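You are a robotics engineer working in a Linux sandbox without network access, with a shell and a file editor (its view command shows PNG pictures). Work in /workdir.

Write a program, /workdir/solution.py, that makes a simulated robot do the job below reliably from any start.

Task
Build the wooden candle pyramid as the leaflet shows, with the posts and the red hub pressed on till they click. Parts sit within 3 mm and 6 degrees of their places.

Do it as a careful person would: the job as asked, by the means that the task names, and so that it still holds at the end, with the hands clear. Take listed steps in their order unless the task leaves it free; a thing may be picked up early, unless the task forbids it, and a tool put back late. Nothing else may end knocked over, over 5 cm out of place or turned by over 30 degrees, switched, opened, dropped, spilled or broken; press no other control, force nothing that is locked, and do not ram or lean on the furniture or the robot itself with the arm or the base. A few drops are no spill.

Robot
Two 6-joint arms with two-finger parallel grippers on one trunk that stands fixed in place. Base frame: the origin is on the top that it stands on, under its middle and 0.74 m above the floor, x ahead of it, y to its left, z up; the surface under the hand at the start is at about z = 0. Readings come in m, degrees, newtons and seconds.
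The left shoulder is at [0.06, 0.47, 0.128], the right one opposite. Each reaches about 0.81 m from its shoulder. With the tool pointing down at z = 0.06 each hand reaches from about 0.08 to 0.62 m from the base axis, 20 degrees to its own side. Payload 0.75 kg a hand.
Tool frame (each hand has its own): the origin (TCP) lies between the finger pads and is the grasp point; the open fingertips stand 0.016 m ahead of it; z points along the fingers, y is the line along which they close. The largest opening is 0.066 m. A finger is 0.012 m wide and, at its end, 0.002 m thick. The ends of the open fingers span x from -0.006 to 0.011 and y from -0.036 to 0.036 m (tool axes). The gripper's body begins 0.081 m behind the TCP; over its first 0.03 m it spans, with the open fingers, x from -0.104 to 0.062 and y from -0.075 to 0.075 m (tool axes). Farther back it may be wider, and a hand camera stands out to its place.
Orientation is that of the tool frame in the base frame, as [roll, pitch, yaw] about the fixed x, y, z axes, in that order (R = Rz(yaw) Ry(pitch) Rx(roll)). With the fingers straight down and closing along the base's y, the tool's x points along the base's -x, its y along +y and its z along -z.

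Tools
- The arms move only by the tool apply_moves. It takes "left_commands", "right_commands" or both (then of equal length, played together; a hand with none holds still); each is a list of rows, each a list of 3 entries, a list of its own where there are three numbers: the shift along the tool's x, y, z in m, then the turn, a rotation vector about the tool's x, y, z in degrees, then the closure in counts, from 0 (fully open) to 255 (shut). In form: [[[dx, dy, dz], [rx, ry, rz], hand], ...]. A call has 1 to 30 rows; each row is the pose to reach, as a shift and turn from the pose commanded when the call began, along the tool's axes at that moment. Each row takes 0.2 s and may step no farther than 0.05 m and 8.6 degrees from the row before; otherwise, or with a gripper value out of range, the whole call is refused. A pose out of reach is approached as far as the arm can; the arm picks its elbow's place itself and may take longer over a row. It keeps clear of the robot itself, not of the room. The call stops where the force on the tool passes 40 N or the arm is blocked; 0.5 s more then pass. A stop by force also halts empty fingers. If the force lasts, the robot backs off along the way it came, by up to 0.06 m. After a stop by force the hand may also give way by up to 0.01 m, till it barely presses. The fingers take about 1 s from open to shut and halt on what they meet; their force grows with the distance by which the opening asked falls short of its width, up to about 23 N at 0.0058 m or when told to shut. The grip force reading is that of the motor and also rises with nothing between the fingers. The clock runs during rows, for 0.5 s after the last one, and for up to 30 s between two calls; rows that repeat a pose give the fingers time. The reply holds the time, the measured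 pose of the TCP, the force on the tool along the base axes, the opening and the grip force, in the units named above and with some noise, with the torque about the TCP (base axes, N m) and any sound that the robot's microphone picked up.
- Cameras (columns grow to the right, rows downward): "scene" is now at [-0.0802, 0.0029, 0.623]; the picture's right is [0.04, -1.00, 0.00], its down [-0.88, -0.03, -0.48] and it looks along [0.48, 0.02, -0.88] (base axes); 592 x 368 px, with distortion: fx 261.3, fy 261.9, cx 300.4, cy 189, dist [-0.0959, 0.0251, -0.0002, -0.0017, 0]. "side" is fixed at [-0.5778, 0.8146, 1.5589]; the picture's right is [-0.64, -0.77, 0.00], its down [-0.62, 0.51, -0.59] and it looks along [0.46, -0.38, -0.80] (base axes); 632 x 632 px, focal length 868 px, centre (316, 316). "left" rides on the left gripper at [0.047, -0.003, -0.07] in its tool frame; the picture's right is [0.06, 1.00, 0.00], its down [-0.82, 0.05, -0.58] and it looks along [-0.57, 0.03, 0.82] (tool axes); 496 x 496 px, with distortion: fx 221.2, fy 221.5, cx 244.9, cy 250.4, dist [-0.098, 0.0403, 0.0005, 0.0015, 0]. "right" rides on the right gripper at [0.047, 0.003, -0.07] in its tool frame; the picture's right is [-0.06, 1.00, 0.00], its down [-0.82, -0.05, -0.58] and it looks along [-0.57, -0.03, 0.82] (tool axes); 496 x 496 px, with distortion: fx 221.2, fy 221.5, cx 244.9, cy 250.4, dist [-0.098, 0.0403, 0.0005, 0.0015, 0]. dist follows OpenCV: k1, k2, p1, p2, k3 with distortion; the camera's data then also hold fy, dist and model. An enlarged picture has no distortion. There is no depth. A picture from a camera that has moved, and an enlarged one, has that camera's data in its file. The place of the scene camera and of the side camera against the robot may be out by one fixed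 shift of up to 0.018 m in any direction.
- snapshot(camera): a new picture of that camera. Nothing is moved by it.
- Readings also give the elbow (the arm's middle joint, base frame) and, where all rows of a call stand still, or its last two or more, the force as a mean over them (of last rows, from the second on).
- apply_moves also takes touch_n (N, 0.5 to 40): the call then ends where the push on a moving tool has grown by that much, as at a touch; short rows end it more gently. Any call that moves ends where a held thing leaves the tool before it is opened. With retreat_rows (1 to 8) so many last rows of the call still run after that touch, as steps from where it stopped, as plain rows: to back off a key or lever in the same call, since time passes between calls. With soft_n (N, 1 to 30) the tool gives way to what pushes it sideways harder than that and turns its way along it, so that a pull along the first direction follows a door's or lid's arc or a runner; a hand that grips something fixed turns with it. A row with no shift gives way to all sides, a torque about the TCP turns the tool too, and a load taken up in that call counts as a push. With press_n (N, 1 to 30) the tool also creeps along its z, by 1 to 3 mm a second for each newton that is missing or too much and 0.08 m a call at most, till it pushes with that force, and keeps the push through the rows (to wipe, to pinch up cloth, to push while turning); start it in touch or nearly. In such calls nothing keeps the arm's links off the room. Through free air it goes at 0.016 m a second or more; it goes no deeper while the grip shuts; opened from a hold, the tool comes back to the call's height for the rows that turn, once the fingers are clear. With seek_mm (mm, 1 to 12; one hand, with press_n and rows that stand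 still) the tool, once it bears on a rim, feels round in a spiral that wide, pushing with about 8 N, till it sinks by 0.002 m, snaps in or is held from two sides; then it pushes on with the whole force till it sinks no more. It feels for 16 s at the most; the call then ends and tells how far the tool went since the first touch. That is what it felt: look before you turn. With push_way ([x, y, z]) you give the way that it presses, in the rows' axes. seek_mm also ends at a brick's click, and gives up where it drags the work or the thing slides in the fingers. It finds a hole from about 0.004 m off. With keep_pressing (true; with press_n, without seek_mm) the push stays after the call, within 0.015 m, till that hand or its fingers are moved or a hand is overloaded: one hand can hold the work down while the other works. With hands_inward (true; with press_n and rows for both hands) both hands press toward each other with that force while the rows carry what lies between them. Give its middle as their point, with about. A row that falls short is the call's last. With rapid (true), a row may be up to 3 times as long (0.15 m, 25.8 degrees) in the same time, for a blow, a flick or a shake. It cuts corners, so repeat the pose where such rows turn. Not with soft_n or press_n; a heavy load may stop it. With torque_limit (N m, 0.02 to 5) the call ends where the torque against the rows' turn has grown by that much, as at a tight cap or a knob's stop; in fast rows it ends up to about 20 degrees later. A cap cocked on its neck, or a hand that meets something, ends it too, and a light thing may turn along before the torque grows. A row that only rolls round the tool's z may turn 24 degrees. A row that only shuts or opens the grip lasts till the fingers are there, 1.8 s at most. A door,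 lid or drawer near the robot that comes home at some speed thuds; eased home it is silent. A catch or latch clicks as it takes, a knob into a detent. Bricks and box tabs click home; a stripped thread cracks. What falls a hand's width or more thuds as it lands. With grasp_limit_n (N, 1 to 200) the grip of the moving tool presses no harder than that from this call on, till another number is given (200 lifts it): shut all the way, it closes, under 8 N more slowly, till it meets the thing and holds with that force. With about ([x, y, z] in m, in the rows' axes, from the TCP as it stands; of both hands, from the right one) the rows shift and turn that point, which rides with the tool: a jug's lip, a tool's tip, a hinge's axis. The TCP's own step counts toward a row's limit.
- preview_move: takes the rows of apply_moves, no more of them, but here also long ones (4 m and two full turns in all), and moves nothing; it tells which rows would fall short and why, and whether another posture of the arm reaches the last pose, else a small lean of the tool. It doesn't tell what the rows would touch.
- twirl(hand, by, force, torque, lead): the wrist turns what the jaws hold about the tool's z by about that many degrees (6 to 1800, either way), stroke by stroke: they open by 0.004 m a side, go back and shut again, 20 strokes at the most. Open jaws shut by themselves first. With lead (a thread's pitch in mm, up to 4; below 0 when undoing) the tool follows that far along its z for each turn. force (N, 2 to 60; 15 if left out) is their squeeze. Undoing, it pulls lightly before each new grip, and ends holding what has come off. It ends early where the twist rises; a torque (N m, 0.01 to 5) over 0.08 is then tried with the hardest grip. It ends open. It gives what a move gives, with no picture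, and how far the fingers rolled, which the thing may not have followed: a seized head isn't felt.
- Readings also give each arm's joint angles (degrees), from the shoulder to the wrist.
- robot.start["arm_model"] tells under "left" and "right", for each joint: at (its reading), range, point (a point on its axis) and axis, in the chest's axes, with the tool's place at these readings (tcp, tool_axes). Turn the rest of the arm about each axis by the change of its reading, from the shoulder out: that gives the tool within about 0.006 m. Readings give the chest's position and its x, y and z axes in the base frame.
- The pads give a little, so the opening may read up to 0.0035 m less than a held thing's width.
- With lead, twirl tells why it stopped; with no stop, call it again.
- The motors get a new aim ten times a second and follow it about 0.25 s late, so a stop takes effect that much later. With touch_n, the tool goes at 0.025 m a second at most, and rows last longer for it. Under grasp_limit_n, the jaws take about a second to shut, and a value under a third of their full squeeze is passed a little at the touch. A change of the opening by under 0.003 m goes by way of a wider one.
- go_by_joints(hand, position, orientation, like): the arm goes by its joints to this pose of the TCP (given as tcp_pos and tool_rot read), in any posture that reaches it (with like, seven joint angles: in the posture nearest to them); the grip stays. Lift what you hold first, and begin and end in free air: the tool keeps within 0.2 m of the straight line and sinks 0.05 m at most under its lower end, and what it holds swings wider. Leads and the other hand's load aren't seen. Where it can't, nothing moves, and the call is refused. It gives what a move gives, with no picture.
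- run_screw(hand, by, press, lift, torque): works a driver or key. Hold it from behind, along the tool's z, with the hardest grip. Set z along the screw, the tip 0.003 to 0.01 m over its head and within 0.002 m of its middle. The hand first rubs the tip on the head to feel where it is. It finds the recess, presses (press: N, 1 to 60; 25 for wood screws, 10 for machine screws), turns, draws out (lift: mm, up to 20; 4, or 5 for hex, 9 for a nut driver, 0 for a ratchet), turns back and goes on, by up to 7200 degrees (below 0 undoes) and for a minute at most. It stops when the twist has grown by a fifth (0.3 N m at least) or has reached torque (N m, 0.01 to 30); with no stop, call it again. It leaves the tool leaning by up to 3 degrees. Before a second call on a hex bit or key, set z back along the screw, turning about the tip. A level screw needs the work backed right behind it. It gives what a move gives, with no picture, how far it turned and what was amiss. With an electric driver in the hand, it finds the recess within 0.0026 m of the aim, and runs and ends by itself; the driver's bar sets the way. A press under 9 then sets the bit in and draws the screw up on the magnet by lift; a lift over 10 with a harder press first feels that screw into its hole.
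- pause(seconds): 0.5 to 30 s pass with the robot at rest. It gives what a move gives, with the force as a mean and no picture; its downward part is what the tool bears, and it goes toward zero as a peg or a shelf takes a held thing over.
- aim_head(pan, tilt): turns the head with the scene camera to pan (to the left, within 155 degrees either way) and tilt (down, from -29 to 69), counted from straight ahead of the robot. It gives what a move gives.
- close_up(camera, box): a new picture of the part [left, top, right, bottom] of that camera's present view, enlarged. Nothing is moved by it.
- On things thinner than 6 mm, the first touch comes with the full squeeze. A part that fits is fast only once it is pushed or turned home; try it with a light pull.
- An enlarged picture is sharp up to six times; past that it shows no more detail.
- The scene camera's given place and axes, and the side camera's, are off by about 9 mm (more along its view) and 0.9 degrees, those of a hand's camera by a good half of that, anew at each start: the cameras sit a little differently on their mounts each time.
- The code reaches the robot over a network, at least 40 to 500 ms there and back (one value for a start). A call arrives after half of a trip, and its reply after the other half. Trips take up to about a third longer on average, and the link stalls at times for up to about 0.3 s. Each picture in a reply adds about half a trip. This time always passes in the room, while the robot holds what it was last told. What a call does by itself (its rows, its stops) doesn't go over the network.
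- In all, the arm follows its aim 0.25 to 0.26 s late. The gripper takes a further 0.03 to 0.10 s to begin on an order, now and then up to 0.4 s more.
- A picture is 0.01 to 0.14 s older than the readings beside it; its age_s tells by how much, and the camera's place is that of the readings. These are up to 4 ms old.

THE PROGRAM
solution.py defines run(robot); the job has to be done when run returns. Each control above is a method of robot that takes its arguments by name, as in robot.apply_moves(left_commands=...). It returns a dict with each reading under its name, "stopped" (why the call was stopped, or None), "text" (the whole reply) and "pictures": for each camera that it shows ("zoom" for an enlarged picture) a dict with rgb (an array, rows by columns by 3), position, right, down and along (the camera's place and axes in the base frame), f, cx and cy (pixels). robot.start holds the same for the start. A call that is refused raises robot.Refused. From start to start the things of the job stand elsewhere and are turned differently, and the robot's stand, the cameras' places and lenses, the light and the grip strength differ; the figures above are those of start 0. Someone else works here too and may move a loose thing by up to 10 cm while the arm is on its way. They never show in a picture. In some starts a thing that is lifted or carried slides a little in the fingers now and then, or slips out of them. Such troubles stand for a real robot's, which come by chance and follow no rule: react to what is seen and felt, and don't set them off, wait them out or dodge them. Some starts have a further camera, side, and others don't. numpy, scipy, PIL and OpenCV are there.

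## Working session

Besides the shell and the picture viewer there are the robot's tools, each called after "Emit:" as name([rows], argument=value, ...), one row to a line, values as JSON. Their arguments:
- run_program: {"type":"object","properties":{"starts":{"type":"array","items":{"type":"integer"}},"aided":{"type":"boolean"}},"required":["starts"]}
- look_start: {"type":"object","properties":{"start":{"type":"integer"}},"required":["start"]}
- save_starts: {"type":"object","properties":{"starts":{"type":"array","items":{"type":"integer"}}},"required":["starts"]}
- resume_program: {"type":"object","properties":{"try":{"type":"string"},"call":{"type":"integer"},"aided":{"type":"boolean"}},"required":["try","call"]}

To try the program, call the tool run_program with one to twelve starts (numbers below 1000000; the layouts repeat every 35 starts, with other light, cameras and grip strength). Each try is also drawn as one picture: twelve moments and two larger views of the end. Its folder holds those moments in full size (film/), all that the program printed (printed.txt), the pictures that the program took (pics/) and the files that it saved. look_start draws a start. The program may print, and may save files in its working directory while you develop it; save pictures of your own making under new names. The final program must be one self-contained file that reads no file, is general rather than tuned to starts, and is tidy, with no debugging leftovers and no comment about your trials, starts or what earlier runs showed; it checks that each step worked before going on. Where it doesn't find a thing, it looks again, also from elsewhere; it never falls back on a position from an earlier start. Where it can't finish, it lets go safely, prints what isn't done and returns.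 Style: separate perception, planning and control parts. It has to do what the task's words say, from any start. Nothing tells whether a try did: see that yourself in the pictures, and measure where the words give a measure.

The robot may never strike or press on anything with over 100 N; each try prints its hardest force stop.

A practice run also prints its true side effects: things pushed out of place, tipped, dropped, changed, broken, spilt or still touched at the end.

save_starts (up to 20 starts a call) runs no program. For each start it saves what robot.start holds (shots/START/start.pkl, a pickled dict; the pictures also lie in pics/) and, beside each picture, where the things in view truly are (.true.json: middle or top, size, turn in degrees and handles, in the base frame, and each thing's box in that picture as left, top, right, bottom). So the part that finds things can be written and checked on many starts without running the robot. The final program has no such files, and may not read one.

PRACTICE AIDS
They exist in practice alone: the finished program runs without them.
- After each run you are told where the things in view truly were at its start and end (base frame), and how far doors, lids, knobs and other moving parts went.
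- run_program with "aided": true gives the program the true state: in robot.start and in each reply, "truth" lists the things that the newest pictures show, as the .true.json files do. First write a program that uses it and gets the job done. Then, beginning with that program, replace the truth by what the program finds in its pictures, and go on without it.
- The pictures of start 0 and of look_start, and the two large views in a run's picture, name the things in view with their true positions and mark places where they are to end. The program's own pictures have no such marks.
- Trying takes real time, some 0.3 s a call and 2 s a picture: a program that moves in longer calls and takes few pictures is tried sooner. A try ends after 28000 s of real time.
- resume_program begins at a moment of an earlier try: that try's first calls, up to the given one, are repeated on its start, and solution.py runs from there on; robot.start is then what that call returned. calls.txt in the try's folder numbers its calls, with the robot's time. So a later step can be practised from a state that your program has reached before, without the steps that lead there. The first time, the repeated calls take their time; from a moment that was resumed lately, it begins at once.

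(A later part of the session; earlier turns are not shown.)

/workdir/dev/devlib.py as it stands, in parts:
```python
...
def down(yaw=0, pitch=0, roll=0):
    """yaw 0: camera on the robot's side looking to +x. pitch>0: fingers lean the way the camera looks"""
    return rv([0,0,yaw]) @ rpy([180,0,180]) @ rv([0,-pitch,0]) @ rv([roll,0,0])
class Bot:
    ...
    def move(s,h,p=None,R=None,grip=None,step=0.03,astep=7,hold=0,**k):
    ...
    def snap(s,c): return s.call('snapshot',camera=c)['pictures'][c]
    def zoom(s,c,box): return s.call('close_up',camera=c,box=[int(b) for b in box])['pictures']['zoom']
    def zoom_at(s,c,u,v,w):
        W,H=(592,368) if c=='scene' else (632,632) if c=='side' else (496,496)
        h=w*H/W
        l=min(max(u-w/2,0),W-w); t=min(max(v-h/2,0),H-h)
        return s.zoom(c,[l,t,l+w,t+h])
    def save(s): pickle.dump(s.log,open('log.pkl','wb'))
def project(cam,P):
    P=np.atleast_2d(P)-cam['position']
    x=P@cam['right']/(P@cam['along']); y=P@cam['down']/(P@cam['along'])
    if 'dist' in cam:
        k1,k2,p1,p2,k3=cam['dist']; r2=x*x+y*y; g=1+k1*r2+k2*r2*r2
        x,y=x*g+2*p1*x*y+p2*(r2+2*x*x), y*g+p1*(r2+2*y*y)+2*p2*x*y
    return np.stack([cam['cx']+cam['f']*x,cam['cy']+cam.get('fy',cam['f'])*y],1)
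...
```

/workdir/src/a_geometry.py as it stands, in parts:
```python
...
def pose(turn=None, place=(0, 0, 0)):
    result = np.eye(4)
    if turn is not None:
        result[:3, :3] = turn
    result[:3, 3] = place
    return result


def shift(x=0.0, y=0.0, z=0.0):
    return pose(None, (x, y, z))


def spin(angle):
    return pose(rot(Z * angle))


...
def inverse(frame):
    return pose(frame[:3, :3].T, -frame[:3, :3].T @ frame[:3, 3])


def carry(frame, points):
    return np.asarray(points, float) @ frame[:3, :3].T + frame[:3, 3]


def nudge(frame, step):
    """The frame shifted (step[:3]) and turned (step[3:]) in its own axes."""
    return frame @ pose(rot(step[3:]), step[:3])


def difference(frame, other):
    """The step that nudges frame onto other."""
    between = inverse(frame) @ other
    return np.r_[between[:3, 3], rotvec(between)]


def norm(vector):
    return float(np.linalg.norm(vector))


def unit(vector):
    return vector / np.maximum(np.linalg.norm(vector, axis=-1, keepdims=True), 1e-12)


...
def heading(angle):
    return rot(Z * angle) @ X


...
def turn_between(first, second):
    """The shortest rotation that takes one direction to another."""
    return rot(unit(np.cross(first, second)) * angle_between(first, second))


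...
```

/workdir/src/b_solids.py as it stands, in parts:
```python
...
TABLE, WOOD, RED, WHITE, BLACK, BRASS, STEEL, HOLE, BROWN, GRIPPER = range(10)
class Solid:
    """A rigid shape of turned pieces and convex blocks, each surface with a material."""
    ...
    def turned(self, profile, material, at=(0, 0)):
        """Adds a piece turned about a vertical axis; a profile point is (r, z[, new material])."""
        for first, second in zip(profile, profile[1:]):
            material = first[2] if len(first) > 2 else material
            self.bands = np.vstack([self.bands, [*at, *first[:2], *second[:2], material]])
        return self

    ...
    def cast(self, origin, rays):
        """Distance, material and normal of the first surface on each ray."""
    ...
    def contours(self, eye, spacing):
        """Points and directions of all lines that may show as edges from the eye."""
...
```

View /workdir/pics/a.png

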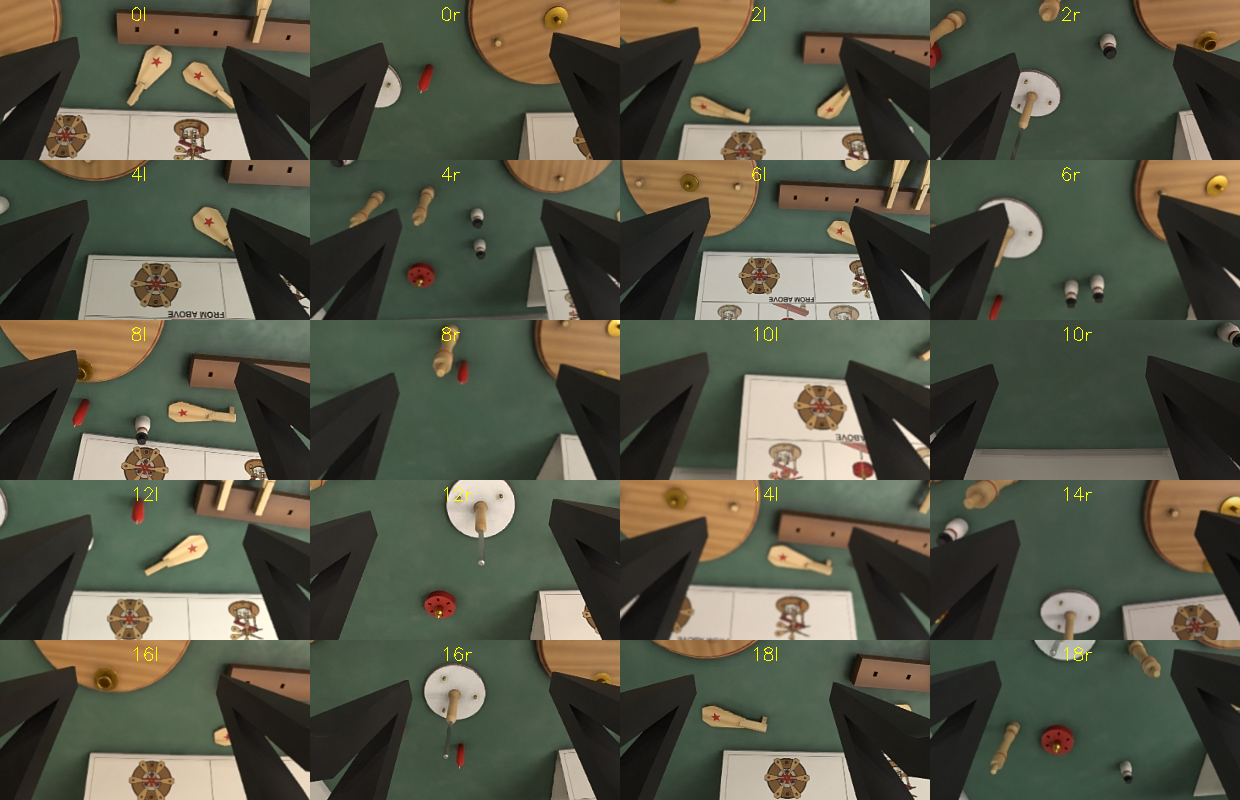

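```bash
cd /workdir; cat > dev/models0.py <<'EOF'
exec(open('/workdir/src/a_geometry.py').read()); exec(open('/workdir/src/b_solids.py').read())
import json, pickle, glob
class View:
    def __init__(s, pic):
        s.f=pic['f']; s.cx=pic['cx']; s.cy=pic['cy']; rgb=pic['rgb']
        if 'dist' in pic:
            K=np.array([[s.f,0,s.cx],[0,pic['fy'],s.cy],[0,0,1]]); K2=K.copy(); K2[1,1]=s.f
            rgb=cv2.undistort(rgb,K,np.array(pic['dist']),None,K2)
        s.rgb=rgb; s.T=pose(np.c_[pic['right'],pic['down'],pic['along']],np.array(pic['position'])*1000)
        u,_,vt=np.linalg.svd(s.T[:3,:3]); s.T[:3,:3]=u@vt
        s.lab=cv2.cvtColor(rgb.astype(np.float32)/255,cv2.COLOR_RGB2Lab)
    def project(s,P): return P[...,:2]/P[...,2:]*s.f+[s.cx,s.cy]
    def rays(s,uv): return unit(np.c_[(uv-[s.cx,s.cy])/s.f,np.ones(len(uv))])
def load(path):
    p=json.load(open(path+'.json')); p['rgb']=cv2.imread(path+'.png')[:,:,::-1].copy(); return View(p)
def samples(view,solid,T,px=5):
    Ti=inverse(T); eye=Ti[:3,3]
    P,t=solid.contours(eye,px*norm(eye)/view.f)
    C=carry(T,P); uv=view.project(C); h,w=view.rgb.shape[:2]
    ok=(C[:,2]>10)&(uv>3).all(1)&(uv<[w-4,h-4]).all(1)
    P,t,uv=P[ok],t[ok],uv[ok]
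    d=np.linalg.norm(P-eye,axis=1)
    far,_,_=solid.cast(eye,unit(P-eye)); ok=far>d-0.6
    P,t,uv,d=P[ok],t[ok],uv[ok],d[ok]
    tt=unit(view.project(carry(T,P+t*0.1))-uv); n=np.c_[-tt[:,1],tt[:,0]]
    a=solid.cast(eye,view.rays(uv-n*0.8)@T[:3,:3]); b=solid.cast(eye,view.rays(uv+n*0.8)@T[:3,:3])
    with np.errstate(all='ignore'):
        ok=(a[1]!=b[1])|((a[2]*b[2]).sum(1)<0.5)|(np.abs(a[0]-b[0])>6)
    return P[ok],t[ok],uv[ok],n[ok],a[1][ok],b[1][ok]
def profiles(view,uv,n,r):
    s=np.arange(-r-1,r+2); tt=np.c_[n[:,1],-n[:,0]]; acc=0
    for k in (-1.5,0,1.5):
        q=(uv[:,None]+n[:,None]*s[None,:,None]+tt[:,None]*k).astype(np.float32)
        acc=acc+cv2.remap(view.lab,q[...,0],q[...,1],cv2.INTER_LINEAR,borderMode=cv2.BORDER_REPLICATE)/3
    return np.linalg.norm((acc[:,2:]-acc[:,:-2])*[0.6,1,1],axis=2)
def match(view,uv,n,r,sig):
    g=profiles(view,uv,n,r+1); c=g[:,1:-1]; pk=(c>=g[:,:-2])&(c>g[:,2:])&(c>1.5)
    s=np.arange(-r,r+1)
    off=s+np.clip(0.5*(g[:,:-2]-g[:,2:])/np.minimum(g[:,:-2]-2*c+g[:,2:],-1e-6),-.5,.5)
    sc=pk*(c/(c+8))/(1+(off/sig)**2)
    i=sc.argmax(1); k=np.arange(len(i))
    return off[k,i],(pk*c/(c+8))[k,i]/(1+(off[k,i]/sig)**2)**2
def jac(view,T,P,n):
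    C=carry(T,P); g=np.c_[n*view.f/C[:,2:],-(n*C[:,:2]).sum(1)*view.f/C[:,2]**2]@T[:3,:3]
    return np.c_[g,np.radians(np.cross(P,g))]
def vote(view,solid,T,r):
    P,t,uv,n,_,_=samples(view,solid,T,6); R=int(r*1.42)+1
    g=profiles(view,uv,n,R); g=ndimage.gaussian_filter1d(ndimage.maximum_filter1d(g/(g+8),5,axis=1),1.5,axis=1)
    d=np.stack(np.meshgrid(np.arange(-r,r+1,2),np.arange(-r,r+1,2)),-1).reshape(-1,2)
    sc=np.take_along_axis(g,np.round(n@d.T).astype(int)+R,1).mean(0); best=d[sc.argmax()]
    c=uv.mean(0); a,b=view.rays(np.array([c,c+best]))
    return pose(turn_between(a,b))@T
def fit(view,solid,T,sd=(20,20,20,4,4,4),sched=((14,8),(10,5),(8,3),(5,2),(4,1.2),(3,0.8),(3,0.8))):
    T0=T; W=np.diag(1/np.array(sd,float)**2)
    for r,sig in sched:
      for _ in range(2):
        P,t,uv,n,_,_=samples(view,solid,T); e,w=match(view,uv,n,r,sig); J=jac(view,T,P,n); w=w/sig**2
        T=nudge(T,np.linalg.solve(J.T@(J*w[:,None])+W,J.T@(w*e)+W@difference(T,T0)))
    return T,(np.abs(e)<1).mean()
def draw(view,solid,T,k=2,crop=True):
    P,t,uv,n,_,_=samples(view,solid,T,3)
    im=cv2.resize(view.rgb[:,:,::-1],None,fx=k,fy=k,interpolation=cv2.INTER_CUBIC)
    for u,v in (uv+0.5)*k-0.5: cv2.circle(im,(int(round(u*8)),int(round(v*8))),6,(255,255,0),-1,cv2.LINE_AA,3)
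    if crop:
        lo=np.maximum(uv.min(0)*k-20,0).astype(int); hi=(uv.max(0)*k+20).astype(int); im=im[lo[1]:hi[1],lo[0]:hi[0]]
    return im
def tile(ims,name,H=700):
    cv2.imwrite(name,np.hstack([cv2.resize(i,None,fx=H/i.shape[0],fy=H/i.shape[0],interpolation=cv2.INTER_AREA)[:H] if i.shape[0]!=H else i for i in ims]))
def rectify(view,T,O,ax,ay,xr,yr,k=10,grid=5):
    """picture on the plane O+x*ax+y*ay (model frame), y up, with a grid"""
    xs=np.arange(xr[0]*k,xr[1]*k)/k; ys=np.arange(yr[1]*k,yr[0]*k,-1)/k
    P=np.array(O)+xs[None,:,None]*ax+ys[:,None,None]*ay
    q=view.project(carry(T,P)).astype(np.float32)
    im=cv2.remap(view.rgb[:,:,::-1],q[...,0],q[...,1],cv2.INTER_CUBIC); g=im.copy()
    for x in range(int(np.ceil(xr[0]/grid))*grid,int(xr[1]),grid):
        u=int((x-xr[0])*k); cv2.line(g,(u,0),(u,9999),(255,255,0),1); cv2.putText(im,str(x),(u+2,12),0,0.35,(0,255,255))
    for y in range(int(np.ceil(yr[0]/grid))*grid,int(yr[1]),grid):
        v=int((yr[1]-y)*k); cv2.line(g,(0,v),(9999,v),(255,255,0),1); cv2.putText(im,str(y),(2,v-2),0,0.35,(0,255,255))
    return cv2.addWeighted(im,0.75,g,0.25,0)
def shapefit(build,x,names,obs,iters=4,sd=1.0,r=4,sig=1.0):
    """obs: list of [view,T]; refines shape parameters and poses"""
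    from scipy.spatial import cKDTree
    x=dict(x); x0=dict(x); m=len(names)
    for it in range(iters):
        H=np.zeros((m+6*len(obs),)*2); g=np.zeros(len(H)); S=build(x)
        pert=[build({**x,k:x[k]+0.02}) for k in names]
        for j,(view,T) in enumerate(obs):
            P,t,uv,n,_,_=samples(view,S,T,3); e,w=match(view,uv,n,r,sig); Jp=jac(view,T,P,n); J=np.zeros((len(P),len(H)))
            J[:,m+6*j:m+6*j+6]=Jp; eye=inverse(T)[:3,3]
            for i,S2 in enumerate(pert):
                Q,tq=S2.contours(eye,0.25); 
                _,idx=cKDTree(Q).query(P,k=4); idx=idx[np.arange(len(P)),np.abs((tq[idx]*t[:,None]).sum(2)).round(2).argmax(1)]
                d=Q[idx]-P; d-=unit(t+tq[idx]*np.sign((tq[idx]*t).sum(1))[:,None])*(d*unit(t+tq[idx]*np.sign((tq[idx]*t).sum(1))[:,None])).sum(1)[:,None]
                d[np.linalg.norm(d,axis=1)>0.06]=0
                J[:,i]=(Jp[:,:3]*d).sum(1)/0.02
            H+=J.T@(J*w[:,None]); g+=J.T@(w*e)
        H+=np.diag([1/sd**2]*m+[1e-2]*6*len(obs)); g[:m]+=[(x0[k]-x[k])/sd**2 for k in names]
        d=np.linalg.solve(H,g)
        for i,k in enumerate(names): x[k]=float(x[k]+d[i])
        for j,o in enumerate(obs): o[1]=nudge(o[1],d[m+6*j:m+6*j+6])
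    s=np.sqrt(np.diag(np.linalg.inv(H)))
    print(', '.join(f'{k}={x[k]:.2f}({s[i]:.2f})' for i,k in enumerate(names)))
    return x
EOF
cat > dev/t1.py <<'EOF'
exec(open('/workdir/dev/models0.py').read())
D='runs/006_start0/pics/'
rough={
 'tt':(Solid().turned([(50,0),(50,7),(7,7,WOOD),(7,85),(3,90,STEEL),(3,152),(0,152)],WHITE),(498,-279),'007',(-25,25),(0,160)),
 'post':(Solid().turned([(11,0),(11,14),(8,20),(8,85),(9,105),(4,105),(4,121),(0,121)],WOOD),(508,-381),'016',(-20,20),(-10,130)),
 'snow':(Solid().turned([(10,0),(11.5,5),(11.5,20),(7,28),(7,38),(9,39,BLACK),(6,40),(6,50),(0,50)],WHITE),(282,-396),'037',(-20,20),(-10,60)),
 'candle':(Solid().turned([(7,0),(7,42),(2,51),(0,51)],RED),(472,-178),'044',(-20,20),(-10,60))}
ims=[]
for k,(S,xy,f,xr,yr) in rough.items():
    v=load(D+f+'_zoom'); T0=inverse(v.T)@shift(*xy); T=vote(v,S,T0,70)
    T,q=fit(v,S,T,sd=(2,2,2,.3,.3,.3),sched=((10,6),(8,4),(6,3)))
    print(k,q,difference(T0,T).round(1))
    eye=inverse(T)[:3,3]; ax=unit(np.cross(Z,eye)); print(' elev',np.degrees(np.arctan2(eye[2],np.hypot(*eye[:2]))),norm(eye))
    ims.append(rectify(v,T,[0,0,0],ax,Z,xr,yr,k=900//(yr[1]-yr[0])))
tile(ims,'pics/a.png',900)
EOF
python3 dev/t1.py
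```

```text
tt 0.475 [-10.7   6.5  -4.8   1.4   1.7   1.1]
 elev 40.80144206937671 307.9804545603682
post 0.16161616161616163 [ 2.   0.4  0.6  0.2 -0.4  0.1]
 elev 38.52908231240159 254.386150180384
snow 0.2733812949640288 [-12.7   4.3  -4.5   1.8   2.3  -2.4]
 elev 38.16794398852104 181.2519923612
candle 0.19393939393939394 [ 4.4 -3.9  4.7  0.5 -1.5 -1.6]
 elev 34.54458552151135 183.11634529260206
```

View /workdir/pics/a.png

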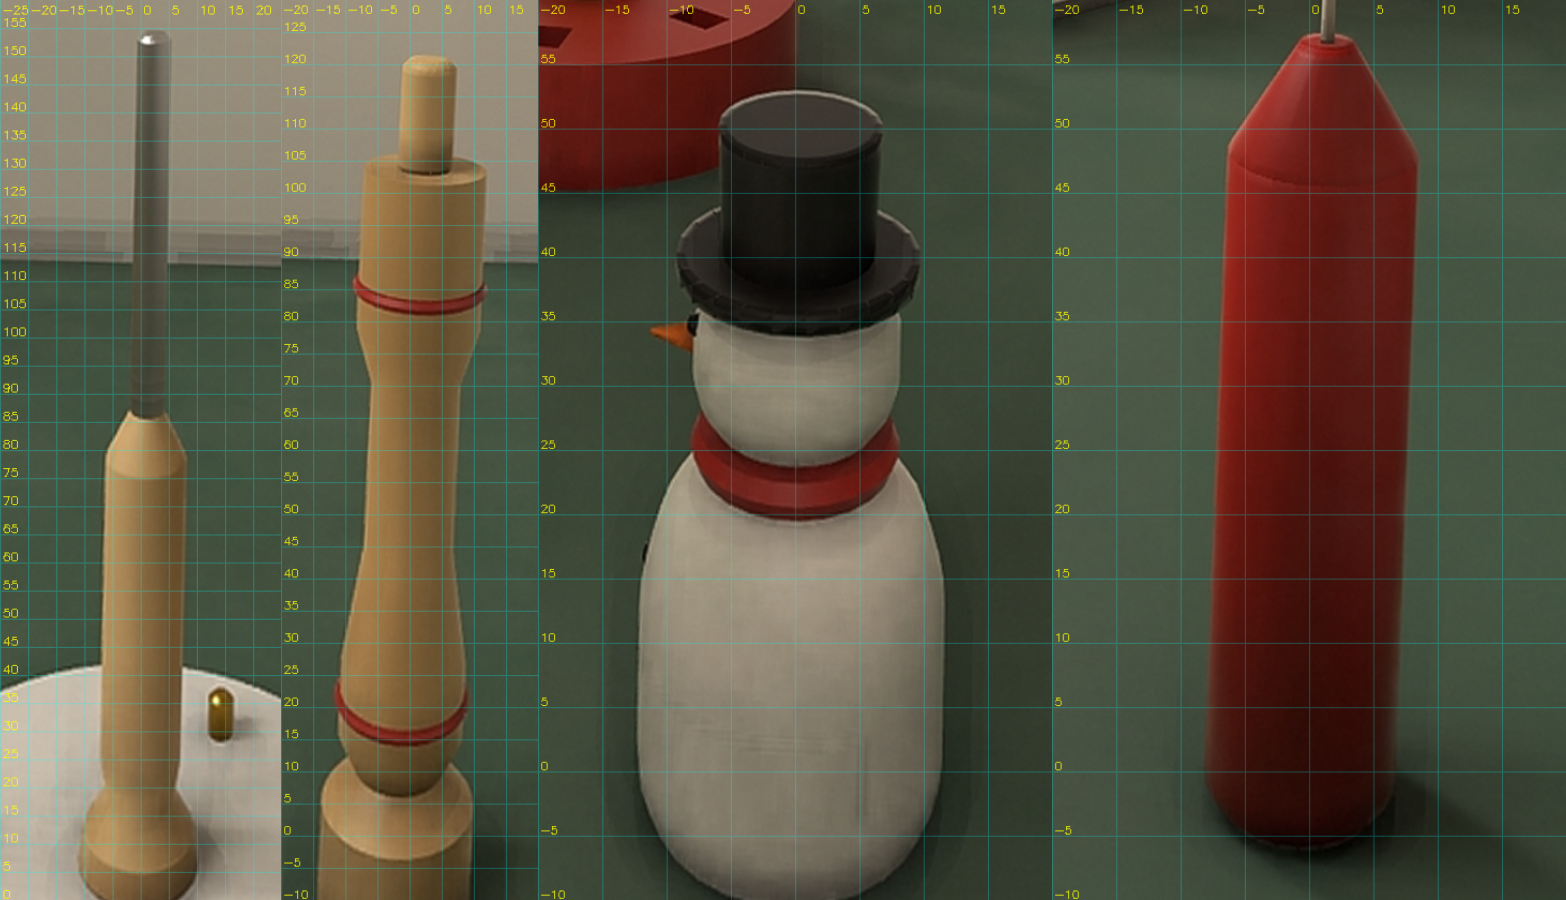

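```bash
cd /workdir; cat > solution.py <<'EOF'
import sys; sys.path.insert(0,'/workdir/dev')
from devlib import *
def run(robot):
    b=Bot(robot); keep={}
    def go(h,p,R):
        q=b.cmd[h][0].copy(); q[2]=max(q[2],0.2); b.move(h,q)
        b.move(h,[p[0],p[1],max(p[2],0.2)],R); r=b.move(h,p,R,hold=2)
        if 'out of reach' in r['text']: print('reach',p); b.cmd[h]=b.pose(h)
    def view(h,p,yaw,pitch,zs):
        go(h,np.array(p)/1000,down(yaw,pitch))
        c=b.snap(h)
        for name,P,size in zs:
            P=np.array(P)/1000; u,v=project(c,P)[0]; dist=np.linalg.norm(P-c['position'])
            keep[name]=b.zoom_at(h,u,v,min(496,max(83,size/1000/dist*221)))
    b.move('left',[0.3,0.35,0.22],down())
    view('right',(400,-279,75),0,55,[('tt',(498,-279,76),190),('tt2',(498,-279,20),120)])
    view('right',(420,-381,62),0,55,[('post',(508,-381,60),150),('post2',(508,-381,25),75),('post3',(508,-381,100),75)])
    view('right',(418,-223,40),40,55,[('candle',(472,-178,28),80)])
    view('right',(380,-436,40),-100,55,[('hub',(370,-495,18),90)])
    view('right',(331,-147,45),65,55,[('base',(394,-11,16),260),('base2',(394,-11,20),90),('base3',(320,-41,20),90),('base4',(422,-80,20),70)])
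    view('right',(370,-495,110),0,-10,[('hub2',(370,-495,18),100)])
    b.move('right',[0.3,-0.35,0.25],down())
    view('left',(116,118,40),-75,55,[('snow',(134,50,25),75)])
    view('left',(358,420,42),-85,55,[('vane_side',(369,343,22),130)])
    view('left',(270,343,42),0,55,[('vane_end',(369,343,22),80)])
    view('left',(237,478,50),-75,45,[('bar',(255,410,6),220)])
    # fingers
    for h,y in (('left',0.40),('right',-0.33)):
        go(h,[0.17,y*0.6,0.12] if h=='left' else [0.37,-0.3,0.2],down(0 if h=='left' else -60,0 if h=='left' else 50))
        for g in (0,80,160,215,255):
            b.move(h,grip=g,hold=6)
            keep[f'f_{h}_{g}']=dict(b.zoom(h,[0,0,496,496]),gap=b.last[h+'_finger_gap'],tcp=b.pose(h))
            keep[f'fz_{h}_{g}']=dict(b.zoom(h,[135,140,355,360]),gap=b.last[h+'_finger_gap'],tcp=b.pose(h))
            print(h,g,b.last[h+'_finger_gap'])
        b.move(h,grip=0,hold=5)
        go(h,[0.25,y,0.22],down())
    pickle.dump(keep,open('keep.pkl','wb'))
    b.save()
EOF
```

```text
(no output)
```

Emit:
run_program(starts=[0], aided=true)

```text
start 0: the program ran to its end; ended at 156 s after 102 calls; force stops 0; side effects: none; picture: runs/007_start0/film.png
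truly, at the start (base frame, m): pyramid base middle [0.394, -0.011, 0.016], turned -68.0 degrees; turntable middle [0.498, -0.279, 0.076], turned -177.0 degrees; wooden snowman middle [0.282, -0.396, 0.025], turned 106.0 degrees; wooden snowman middle [0.134, 0.05, 0.025], turned 170.0 degrees; wooden snowman middle [0.241, -0.255, 0.025], turned -145.0 degrees; small red candle middle [0.472, -0.178, 0.028], turned -52.0 degrees; small red candle middle [0.179, 0.044, 0.028], turned -81.0 degrees; red crossbar middle [0.255, 0.41, 0.006], turned -165.0 degrees; wooden vane middle [0.266, 0.544, 0.006], turned -34.0 degrees; wooden vane middle [0.145, 0.254, 0.006], turned 170.0 degrees; wooden vane middle [0.369, 0.343, 0.02], turned -180.0 degrees; wooden vane middle [0.266, 0.196, 0.006], turned 114.0 degrees; wooden vane middle [0.503, 0.31, 0.006], turned -126.0 degrees; wooden vane middle [0.494, 0.209, 0.006], turned 152.0 degrees; turned post middle [0.231, -0.109, 0.061], turned -92.0 degrees; turned post middle [0.508, -0.381, 0.061], turned -85.0 degrees
truly, at the end (base frame, m): pyramid base middle [0.394, -0.011, 0.016], turned -68.0 degrees; turntable middle [0.498, -0.279, 0.076], turned -177.0 degrees; wooden snowman middle [0.282, -0.396, 0.025], turned 106.0 degrees; wooden snowman middle [0.134, 0.05, 0.025], turned 170.0 degrees; wooden snowman middle [0.241, -0.255, 0.025], turned -145.0 degrees; small red candle middle [0.472, -0.178, 0.028], turned -52.0 degrees; small red candle middle [0.179, 0.044, 0.028], turned -81.0 degrees; red crossbar middle [0.255, 0.41, 0.006], turned -165.0 degrees; wooden vane middle [0.266, 0.544, 0.006], turned -34.0 degrees; wooden vane middle [0.145, 0.254, 0.006], turned 170.0 degrees; wooden vane middle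 [0.369, 0.343, 0.02], turned -180.0 degrees; wooden vane middle [0.266, 0.196, 0.006], turned 114.0 degrees; wooden vane middle [0.503, 0.31, 0.006], turned -126.0 degrees; wooden vane middle [0.494, 0.209, 0.006], turned 152.0 degrees; turned post middle [0.231, -0.109, 0.061], turned -92.0 degrees; turned post middle [0.508, -0.381, 0.061], turned -85.0 degrees
reach [0.237 0.478 0.05 ]
left 0 0.0659
left 80 0.045
left 160 0.0249
left 215 0.0102
left 255 0.0
right 0 0.0662
right 80 0.045
right 160 0.0249
right 215 0.0098
right 255 0.0002
```

```bash
cd /workdir; cat > dev/t2.py <<'EOF'
exec(open('/workdir/dev/models0.py').read())
K=pickle.load(open('runs/007_start0/keep.pkl','rb'))
names=['tt2','post2','post3','candle','hub','snow','base2','base3','base4','vane_side','vane_end','base']
ims=[cv2.resize(K[n]['rgb'][::-1,::-1,::-1],(400,400),interpolation=cv2.INTER_AREA) for n in names]
cv2.imwrite('pics/a.png',np.vstack([np.hstack(ims[i:i+4]) for i in range(0,12,4)]))
EOF
python3 dev/t2.py
```

```text
(no output)
```

View /workdir/pics/a.png

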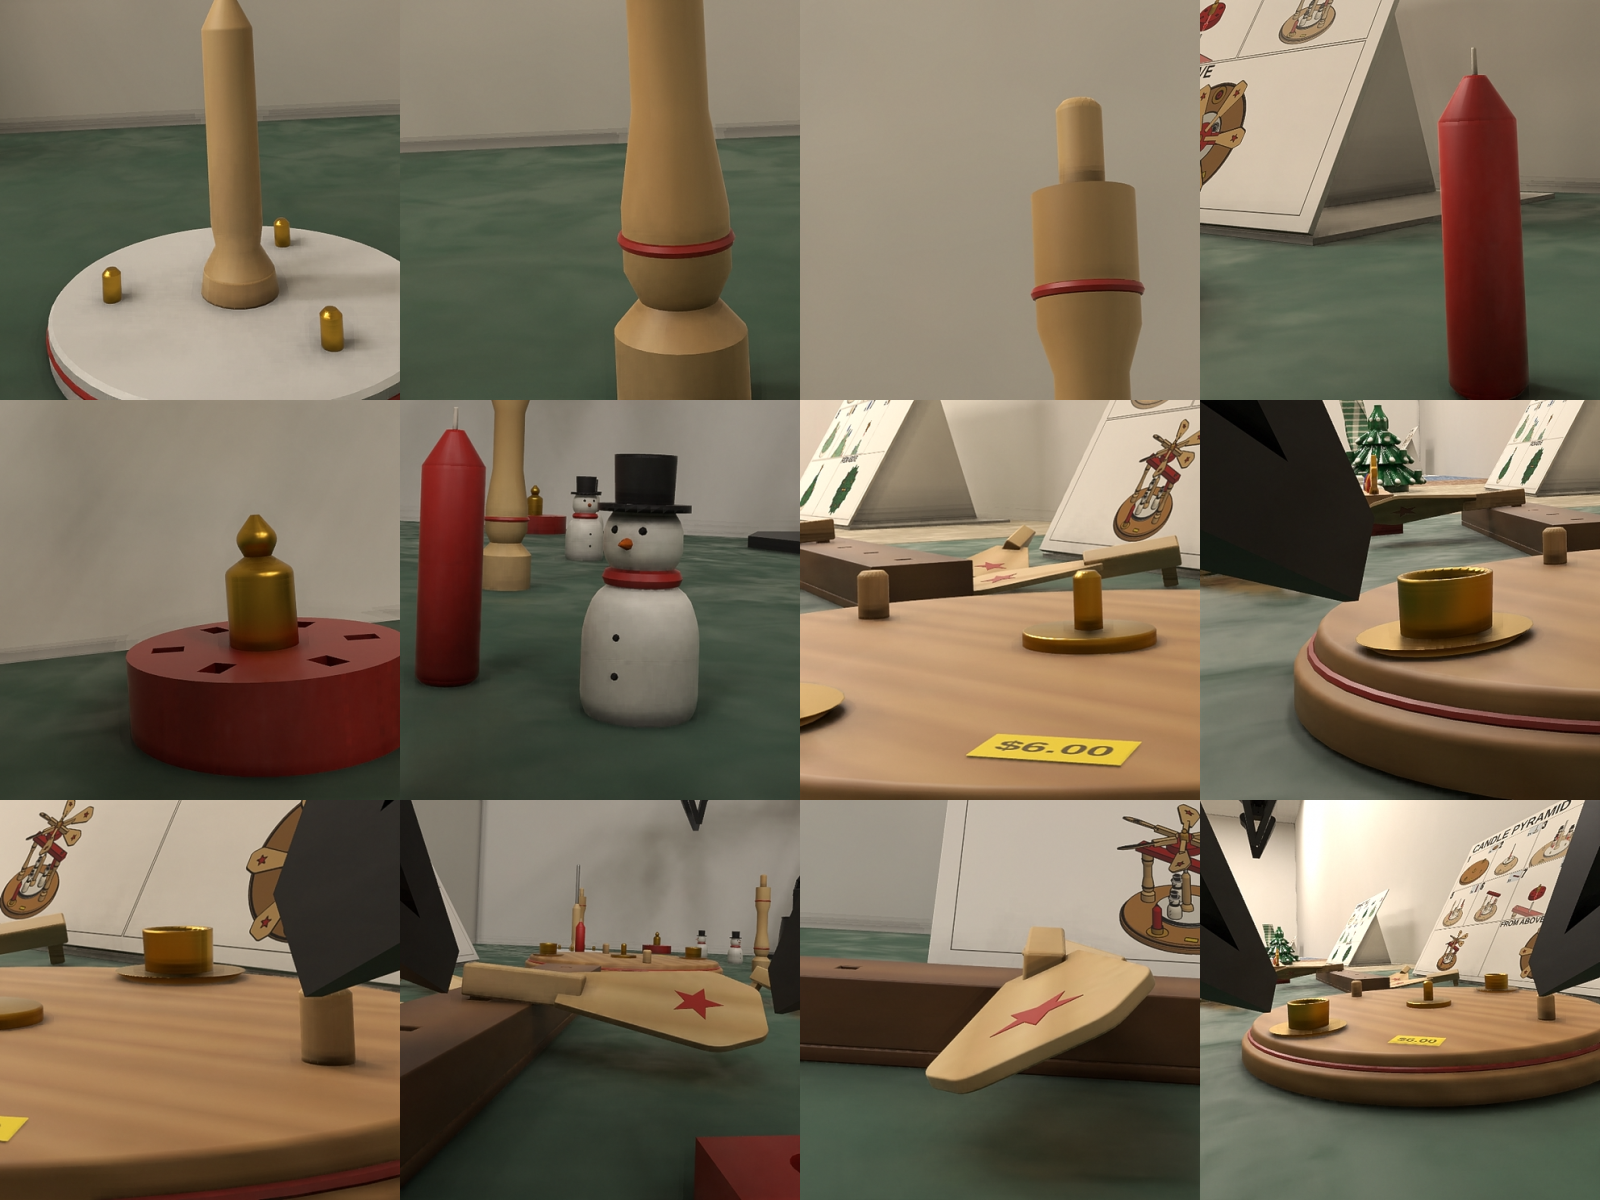

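```bash
cd /workdir; cat >> dev/models0.py <<'EOF'
def search(view,solid,T0,r=90,scales=(0.94,0.97,1,1.03,1.06),rolls=(-3,0,3),sd=(20,20,20,3,3,3)):
    best=None
    for s in scales:
        for ro in rolls:
            T=T0.copy(); T[:3,3]*=s; T=pose(rot(unit(T[:3,3])*ro))@T
            try:
                T=vote(view,solid,T,r); T,q=fit(view,solid,T,sd=sd,sched=((10,6),(8,3),(4,1.5)))
            except Exception as e: continue
            P,t,uv,n,_,_=samples(view,solid,T); e,w=match(view,uv,n,4,1.5); q=w.mean()
            if best is None or q>best[1]: best=(T,q)
    return best
EOF
cat > dev/t1.py <<'EOF'
exec(open('/workdir/dev/models0.py').read())
K=pickle.load(open('runs/007_start0/keep.pkl','rb'))
rough={
 'tt':(Solid().turned([(50,0),(50,7),(49,8),(9,8,WOOD),(9,12),(6,18),(7,24),(7,79),(3,87,STEEL),(3,152),(0,152)],WHITE),(498,-279),(-25,25),(0,160)),
 'post':(Solid().turned([(11,0),(11,14),(7,18),(9.5,24),(9.5,34),(7,52),(7,74),(9.2,84),(9.2,106),(4,106),(4,120),(3,121),(0,121)],WOOD),(508,-381),(-20,20),(-5,125)),
 'snow':(Solid().turned([(11,0),(11.5,3),(11.5,16),(10,22),(7,26),(7.5,28),(7,30),(7.5,38),(9,39,BLACK),(9,40),(6,40),(6,50),(0,50)],WHITE),(134,50),(-15,15),(-5,55)),
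 'candle':(Solid().turned([(7,0),(7,47),(2,55),(0,55)],RED),(472,-178),(-12,12),(-5,62)),
 'hub':(Solid().turned([(30,0),(30,16),(7,16,BRASS),(7,32),(3,35),(4,38),(1,44),(0,44)],RED),(370,-495),(-35,10),(-10,50))}
ims=[]
for k,(S,xy,xr,yr) in rough.items():
    v=View(K[k]); T0=inverse(v.T)@shift(*xy); T,q=search(v,S,T0,scales=np.arange(0.85,1.16,0.05) if k=='hub' else (0.94,0.97,1,1.03))
    print(k,q,difference(T0,T).round(1))
    eye=inverse(T)[:3,3]; ax=unit(np.cross(Z,eye)); print(' eye',eye[2],np.hypot(*eye[:2]))
    ims.append(rectify(v,T,[0,0,0],ax,Z,xr,yr,k=900//(yr[1]-yr[0])))
tile(ims,'pics/a.png',800)
EOF
python3 dev/t1.py
```

```text
tt 0.5139063026881667 [-19.   -9.6  -9.3   1.1   2.5  -3.8]
 eye 82.7416404585793 166.5992797918883
post 0.36217223644877045 [-17.4 -11.9  -8.    1.4   4.4  -5.1]
 eye 64.23596662701442 158.90684514276924
snow 0.2853564943831917 [-6.9 -8.4  0.6  0.6  0.7 -2.6]
 eye 41.62863857058901 157.6981095801744
candle 0.6125982598719862 [ -4.2 -21.9  -4.4   0.4   0.6  -6.2]
 eye 50.256523479528376 134.45318925416873
hub 0.5163097300145335 [-12.6  10.7  -8.4   3.    0.7  -4.9]
 eye 47.19216077362334 141.95847660477546
```

View /workdir/pics/a.png

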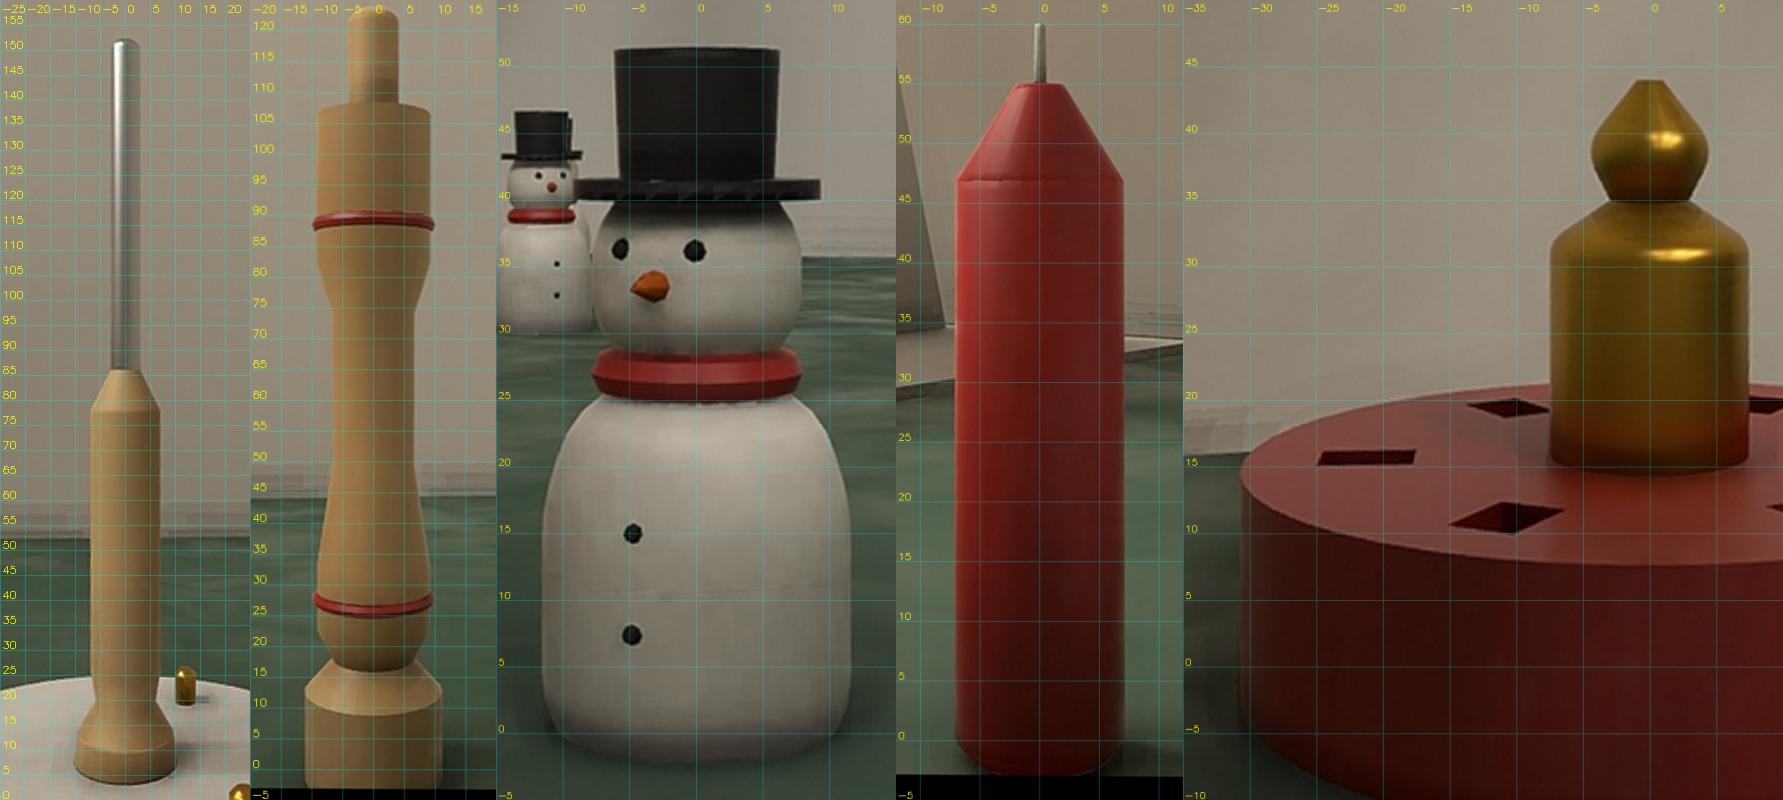

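```bash
cd /workdir; cat > dev/t3.py <<'EOF'
exec(open('/workdir/dev/models0.py').read())
import sys
K=pickle.load(open('runs/007_start0/keep.pkl','rb'))
def V(n): return View(K[n]) if n in K else load('runs/006_start0/pics/'+n+'_zoom')
class P(dict):
    __getattr__=dict.__getitem__
def tt(x):
    x=P(x); S=Solid().turned([(x.r0,0),(50,x.z1),(50,x.z2,RED),(50.3,(x.z2+x.z3)/2),(50,x.z3,WHITE),(50,x.z4),(x.r5,x.z5),(x.r6,x.z5,WOOD),(x.r6,x.z7),(x.r8,x.z8),(x.r9,x.z9),(x.r9,x.z10),(x.r11,x.z11),(x.r12,x.z11,STEEL),(x.r12,x.z13),(x.r14,152),(0,152)],WHITE)
    for a in (-90,30,150): S.turned([(x.pr,x.z5),(x.pr,x.pz),(x.pr2,x.pz2),(0,x.pz2)],BRASS,heading(a)[:2]*x.pR)
    return S
def post(x):
    x=P(x); return Solid().turned([(11,0),(11,x.z1),(x.r2,x.z2),(x.r3,x.z3),(x.r3,x.z4,RED),(x.r5,x.z4+1),(x.r3,x.z4+2,WOOD),(x.r6,x.z6),(x.r7,x.z7),(x.r7,x.z8),(x.r9,x.z9),(x.r9,x.z10,RED),(x.r5,x.z10+1),(x.r9,x.z10+2,WOOD),(x.r9,x.z11),(x.r12,x.z11),(x.r12,x.z13),(x.r14,121),(0,121)],WOOD)
def snow(x):
    x=P(x); return Solid().turned([(x.r0,0),(x.r1,x.z1),(x.r1,x.z2),(x.r3,19),(x.r4,22),(x.r5,24.3),(x.r6,x.z6,RED),(x.r7,x.z7),(x.r6,x.z8),(x.r8,x.z8,WHITE),(x.r9,31.5),(x.r10,34.5),(x.r11,37.5),(x.r12,x.z12,BLACK),(x.r13,x.z12),(x.r13,x.z13),(x.r14,x.z13),(x.r15,50),(0,50)],WHITE)
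def candle(x):
    x=P(x); return Solid().turned([(x.r0,0),(x.r1,x.z1),(x.r1,x.z2),(x.r3,55),(0.5,55,WHITE),(0.5,x.z4),(0,x.z4)],RED)
def hub(x):
    x=P(x); S=Solid().turned([(30,0),(30,x.z1),(x.r2,x.z1,BRASS),(x.r2,x.z3),(x.r4,x.z4),(x.r5,x.z5),(x.r6,x.z6),(0,x.z6)],RED)
    for a in range(0,360,60): S.box((x.a,x.b),(-x.w,x.w),(x.z1-.05,x.z1+.01),HOLE,spin(a))
    return S
def base(x):
    x=P(x); S=Solid().turned([(x.r0,0),(105,x.z1),(105,x.z2),(x.r3,x.z3,RED),(x.r3,x.z4),(x.r5,x.z4,WOOD),(x.r5,x.z6),(x.r7,x.top),(x.wr,x.top,BRASS),(x.wr,x.wz),(x.pr,x.wz),(x.pr,x.pz-1),(x.pr-1,x.pz),(0,x.pz)],WOOD)
    for s in (-1,1):
        S.turned([(x.gr,x.top),(x.gr,x.gz-1.2),(x.gr-1.2,x.gz),(0,x.gz)],WOOD,(s*x.gR,0))
        S.turned([(x.d0,x.top),(x.dr,x.dz),(x.cr,x.dz-1),(x.cr,31),(x.ci,31),(x.ci,20),(0,20)],BRASS,(0,s*x.cR))
    S.box((x.sx-x.sw,x.sx+x.sw),(x.sy-x.sh,x.sy+x.sh),(x.top-.05,x.top+.05),WHITE) if 0 else 0
    return S
J={
'tt':(tt,dict(r0=49,z1=1,z2=3,z3=5,z4=7,r5=49,z5=8,r6=10,z7=12,r8=6.2,z8=20,r9=7,z9=26,z10=78,r11=3.5,z11=86,r12=3,z13=150.5,r14=1.8,pr=2.3,pz=14.5,pr2=1.2,pz2=16,pR=33),(498,-279,-177),['tt','tt2','007','008','009','065']),
'post':(post,dict(z1=14,r2=7.2,z2=19.5,r3=9,z3=25,z4=27,r5=9.7,r6=8.9,z6=32,r7=6.5,z7=50,z8=74,r9=9,z9=82,z10=87,z11=106,r12=4,z13=119.5,r14=2.6),(508,-381,0),['post','016','017','018','post2','post3']),
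'snow':(snow,dict(r0=10.8,r1=11.5,z1=3,z2=14,r3=11,r4=9.8,r5=8,r6=7,z6=25,r7=7.7,z7=26.5,z8=28.3,r8=6,r9=7.3,r10=7.8,r11=7.2,r12=6,z12=39,r13=9,z13=40.4,r14=5.7,r15=6),None,[('snow',(134,50,0)),('037',(282,-396,0))]),
'candle':(candle,dict(r0=6,r1=7,z1=1,z2=47,r3=2,z4=60),(472,-178,0),['candle','044','010']),
'hub':(hub,dict(z1=16,r2=7.4,z3=31.5,r4=3,z4=35,r5=4.5,z5=38.5,r6=1,z6=44,a=17.5,b=24.5,w=2.5),(372,-495,None),['hub','hub2','025','031']),
'base':(base,dict(r0=104,z1=2,z2=9,r3=102.5,z3=11.5,z4=13,r5=101,z6=15.5,r7=98,top=18,wr=12,wz=21,pr=2.5,pz=31,gr=4,gz=30,gR=72,d0=12,dr=17,dz=20,cr=9,ci=7.6,cR=80,sx=0,sy=0,sw=0,sh=0),(394,-11,-68),['059','050','051','052','053','base','base2','base3','base4'])}
ims=[]
for k in sys.argv[1:]:
    b,x,at,vs=J[k]; obs=[]; S=b(x)
    for n in vs:
        if at is None: n,a=n
        else: a=at
        v=V(n); same=[o for o in obs if norm(o[0].T[:3,3]-v.T[:3,3])<2]
        if same: T=same[0][1]; q=0
        else:
            T,q=max((search(v,S,inverse(v.T)@shift(*a[:2])@spin(y),scales=np.arange(0.88,1.13,0.04),rolls=(-3,0,3) if a[2] is not None else (0,)) for y in ([a[2]] if a[2] is not None else range(0,60,8))),key=lambda r:r[1])
        obs.append([v,T]); print(n,round(q,2),end='; ')
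    names=[n for n in x if n not in ('sx','sy','sw','sh')]
    x=shapefit(b,x,names,obs,iters=4,r=8,sig=3,sd=0.5); x=shapefit(b,x,names,obs,iters=6,sd=0.5)
    pickle.dump((x,obs),open(f'dev/fit_{k}.pkl','wb'))
    ims+= [draw(v,b(x),T) for v,T in obs[:2]]
tile(ims,'pics/a.png',620)
EOF
time python3 dev/t3.py tt post snow candle 2>&1 | grep -v '^$' | cut -c1-900
```

```text
tt 0.54; tt2 0; 007 0.56; 008 0; 009 0; 065 0.49; r0=49.00(0.50), z1=0.35(0.09), z2=3.25(0.09), z3=5.13(0.08), z4=7.17(0.09), r5=49.37(0.04), z5=8.17(0.08), r6=10.21(0.03), z7=11.88(0.16), r8=6.02(0.07), z8=20.68(0.19), r9=6.96(0.01), z9=25.98(0.19), z10=78.15(0.12), r11=2.99(0.04), z11=86.27(0.09), r12=2.93(0.02), z13=150.44(0.19), r14=1.55(0.20), pr=2.35(0.02), pz=14.89(0.11), pr2=1.69(0.07), pz2=15.96(0.10), pR=34.01(0.02)
r0=48.93(0.47), z1=0.28(0.08), z2=3.22(0.07), z3=5.07(0.07), z4=7.18(0.08), r5=49.38(0.04), z5=8.17(0.06), r6=10.29(0.03), z7=11.97(0.18), r8=5.98(0.07), z8=20.65(0.18), r9=6.96(0.01), z9=25.99(0.20), z10=78.15(0.11), r11=3.01(0.03), z11=86.25(0.07), r12=2.95(0.02), z13=150.60(0.20), r14=1.55(0.23), pr=2.36(0.02), pz=14.89(0.10), pr2=1.73(0.07), pz2=15.89(0.09), pR=34.02(0.03)
post 0.49; 016 0.48; 017 0; 018 0; post2 0; post3 0; z1=13.93(0.08), r2=6.50(0.04), z2=19.00(0.08), r3=8.90(0.02), z3=23.85(0.10), z4=27.91(0.08), r5=9.79(0.02), r6=9.08(0.03), z6=33.13(0.14), r7=6.47(0.01), z7=50.18(0.15), z8=74.07(0.14), r9=8.93(0.02), z9=82.16(0.12), z10=87.12(0.08), z11=105.09(0.06), r12=3.93(0.02), z13=119.65(0.10), r14=2.97(0.11)
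z1=13.90(0.08), r2=6.49(0.04), z2=18.95(0.08), r3=8.93(0.02), z3=23.82(0.10), z4=27.92(0.08), r5=9.76(0.02), r6=9.06(0.03), z6=33.47(0.14), r7=6.47(0.01), z7=50.08(0.15), z8=74.11(0.15), r9=8.93(0.02), z9=82.06(0.13), z10=87.10(0.08), z11=105.05(0.06), r12=3.93(0.02), z13=119.82(0.08), r14=2.85(0.10)
snow 0.36; 037 0.32; r0=10.30(0.07), r1=11.48(0.02), z1=2.96(0.12), z2=14.33(0.17), r3=10.76(0.03), r4=9.61(0.04), r5=7.47(0.08), r6=6.73(0.04), z6=24.60(0.04), r7=7.87(0.03), z7=26.18(0.04), z8=28.11(0.03), r8=6.33(0.05), r9=7.90(0.04), r10=7.79(0.04), r11=7.08(0.07), r12=5.92(0.14), z12=38.99(0.03), r13=9.07(0.03), z13=40.51(0.03), r14=5.74(0.04), r15=6.13(0.03)
r0=10.31(0.08), r1=11.48(0.02), z1=2.87(0.14), z2=14.50(0.19), r3=10.73(0.04), r4=9.60(0.04), r5=7.40(0.07), r6=6.84(0.06), z6=24.67(0.05), r7=7.84(0.04), z7=26.19(0.04), z8=28.08(0.04), r8=6.19(0.06), r9=7.86(0.05), r10=7.80(0.05), r11=7.02(0.08), r12=5.92(0.14), z12=39.03(0.04), r13=9.02(0.04), z13=40.52(0.03), r14=5.73(0.04), r15=6.12(0.04)
candle 0.65; 044 0.64; 010 0.39; r0=6.32(0.12), r1=7.01(0.02), z1=0.93(0.10), z2=46.95(0.06), r3=1.99(0.05), z4=60.01(0.08)
r0=6.37(0.12), r1=7.01(0.02), z1=0.88(0.12), z2=46.88(0.07), r3=1.99(0.05), z4=60.02(0.09)
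real	0m54.413s
user	1m21.471s
sys	0m2.515s
```

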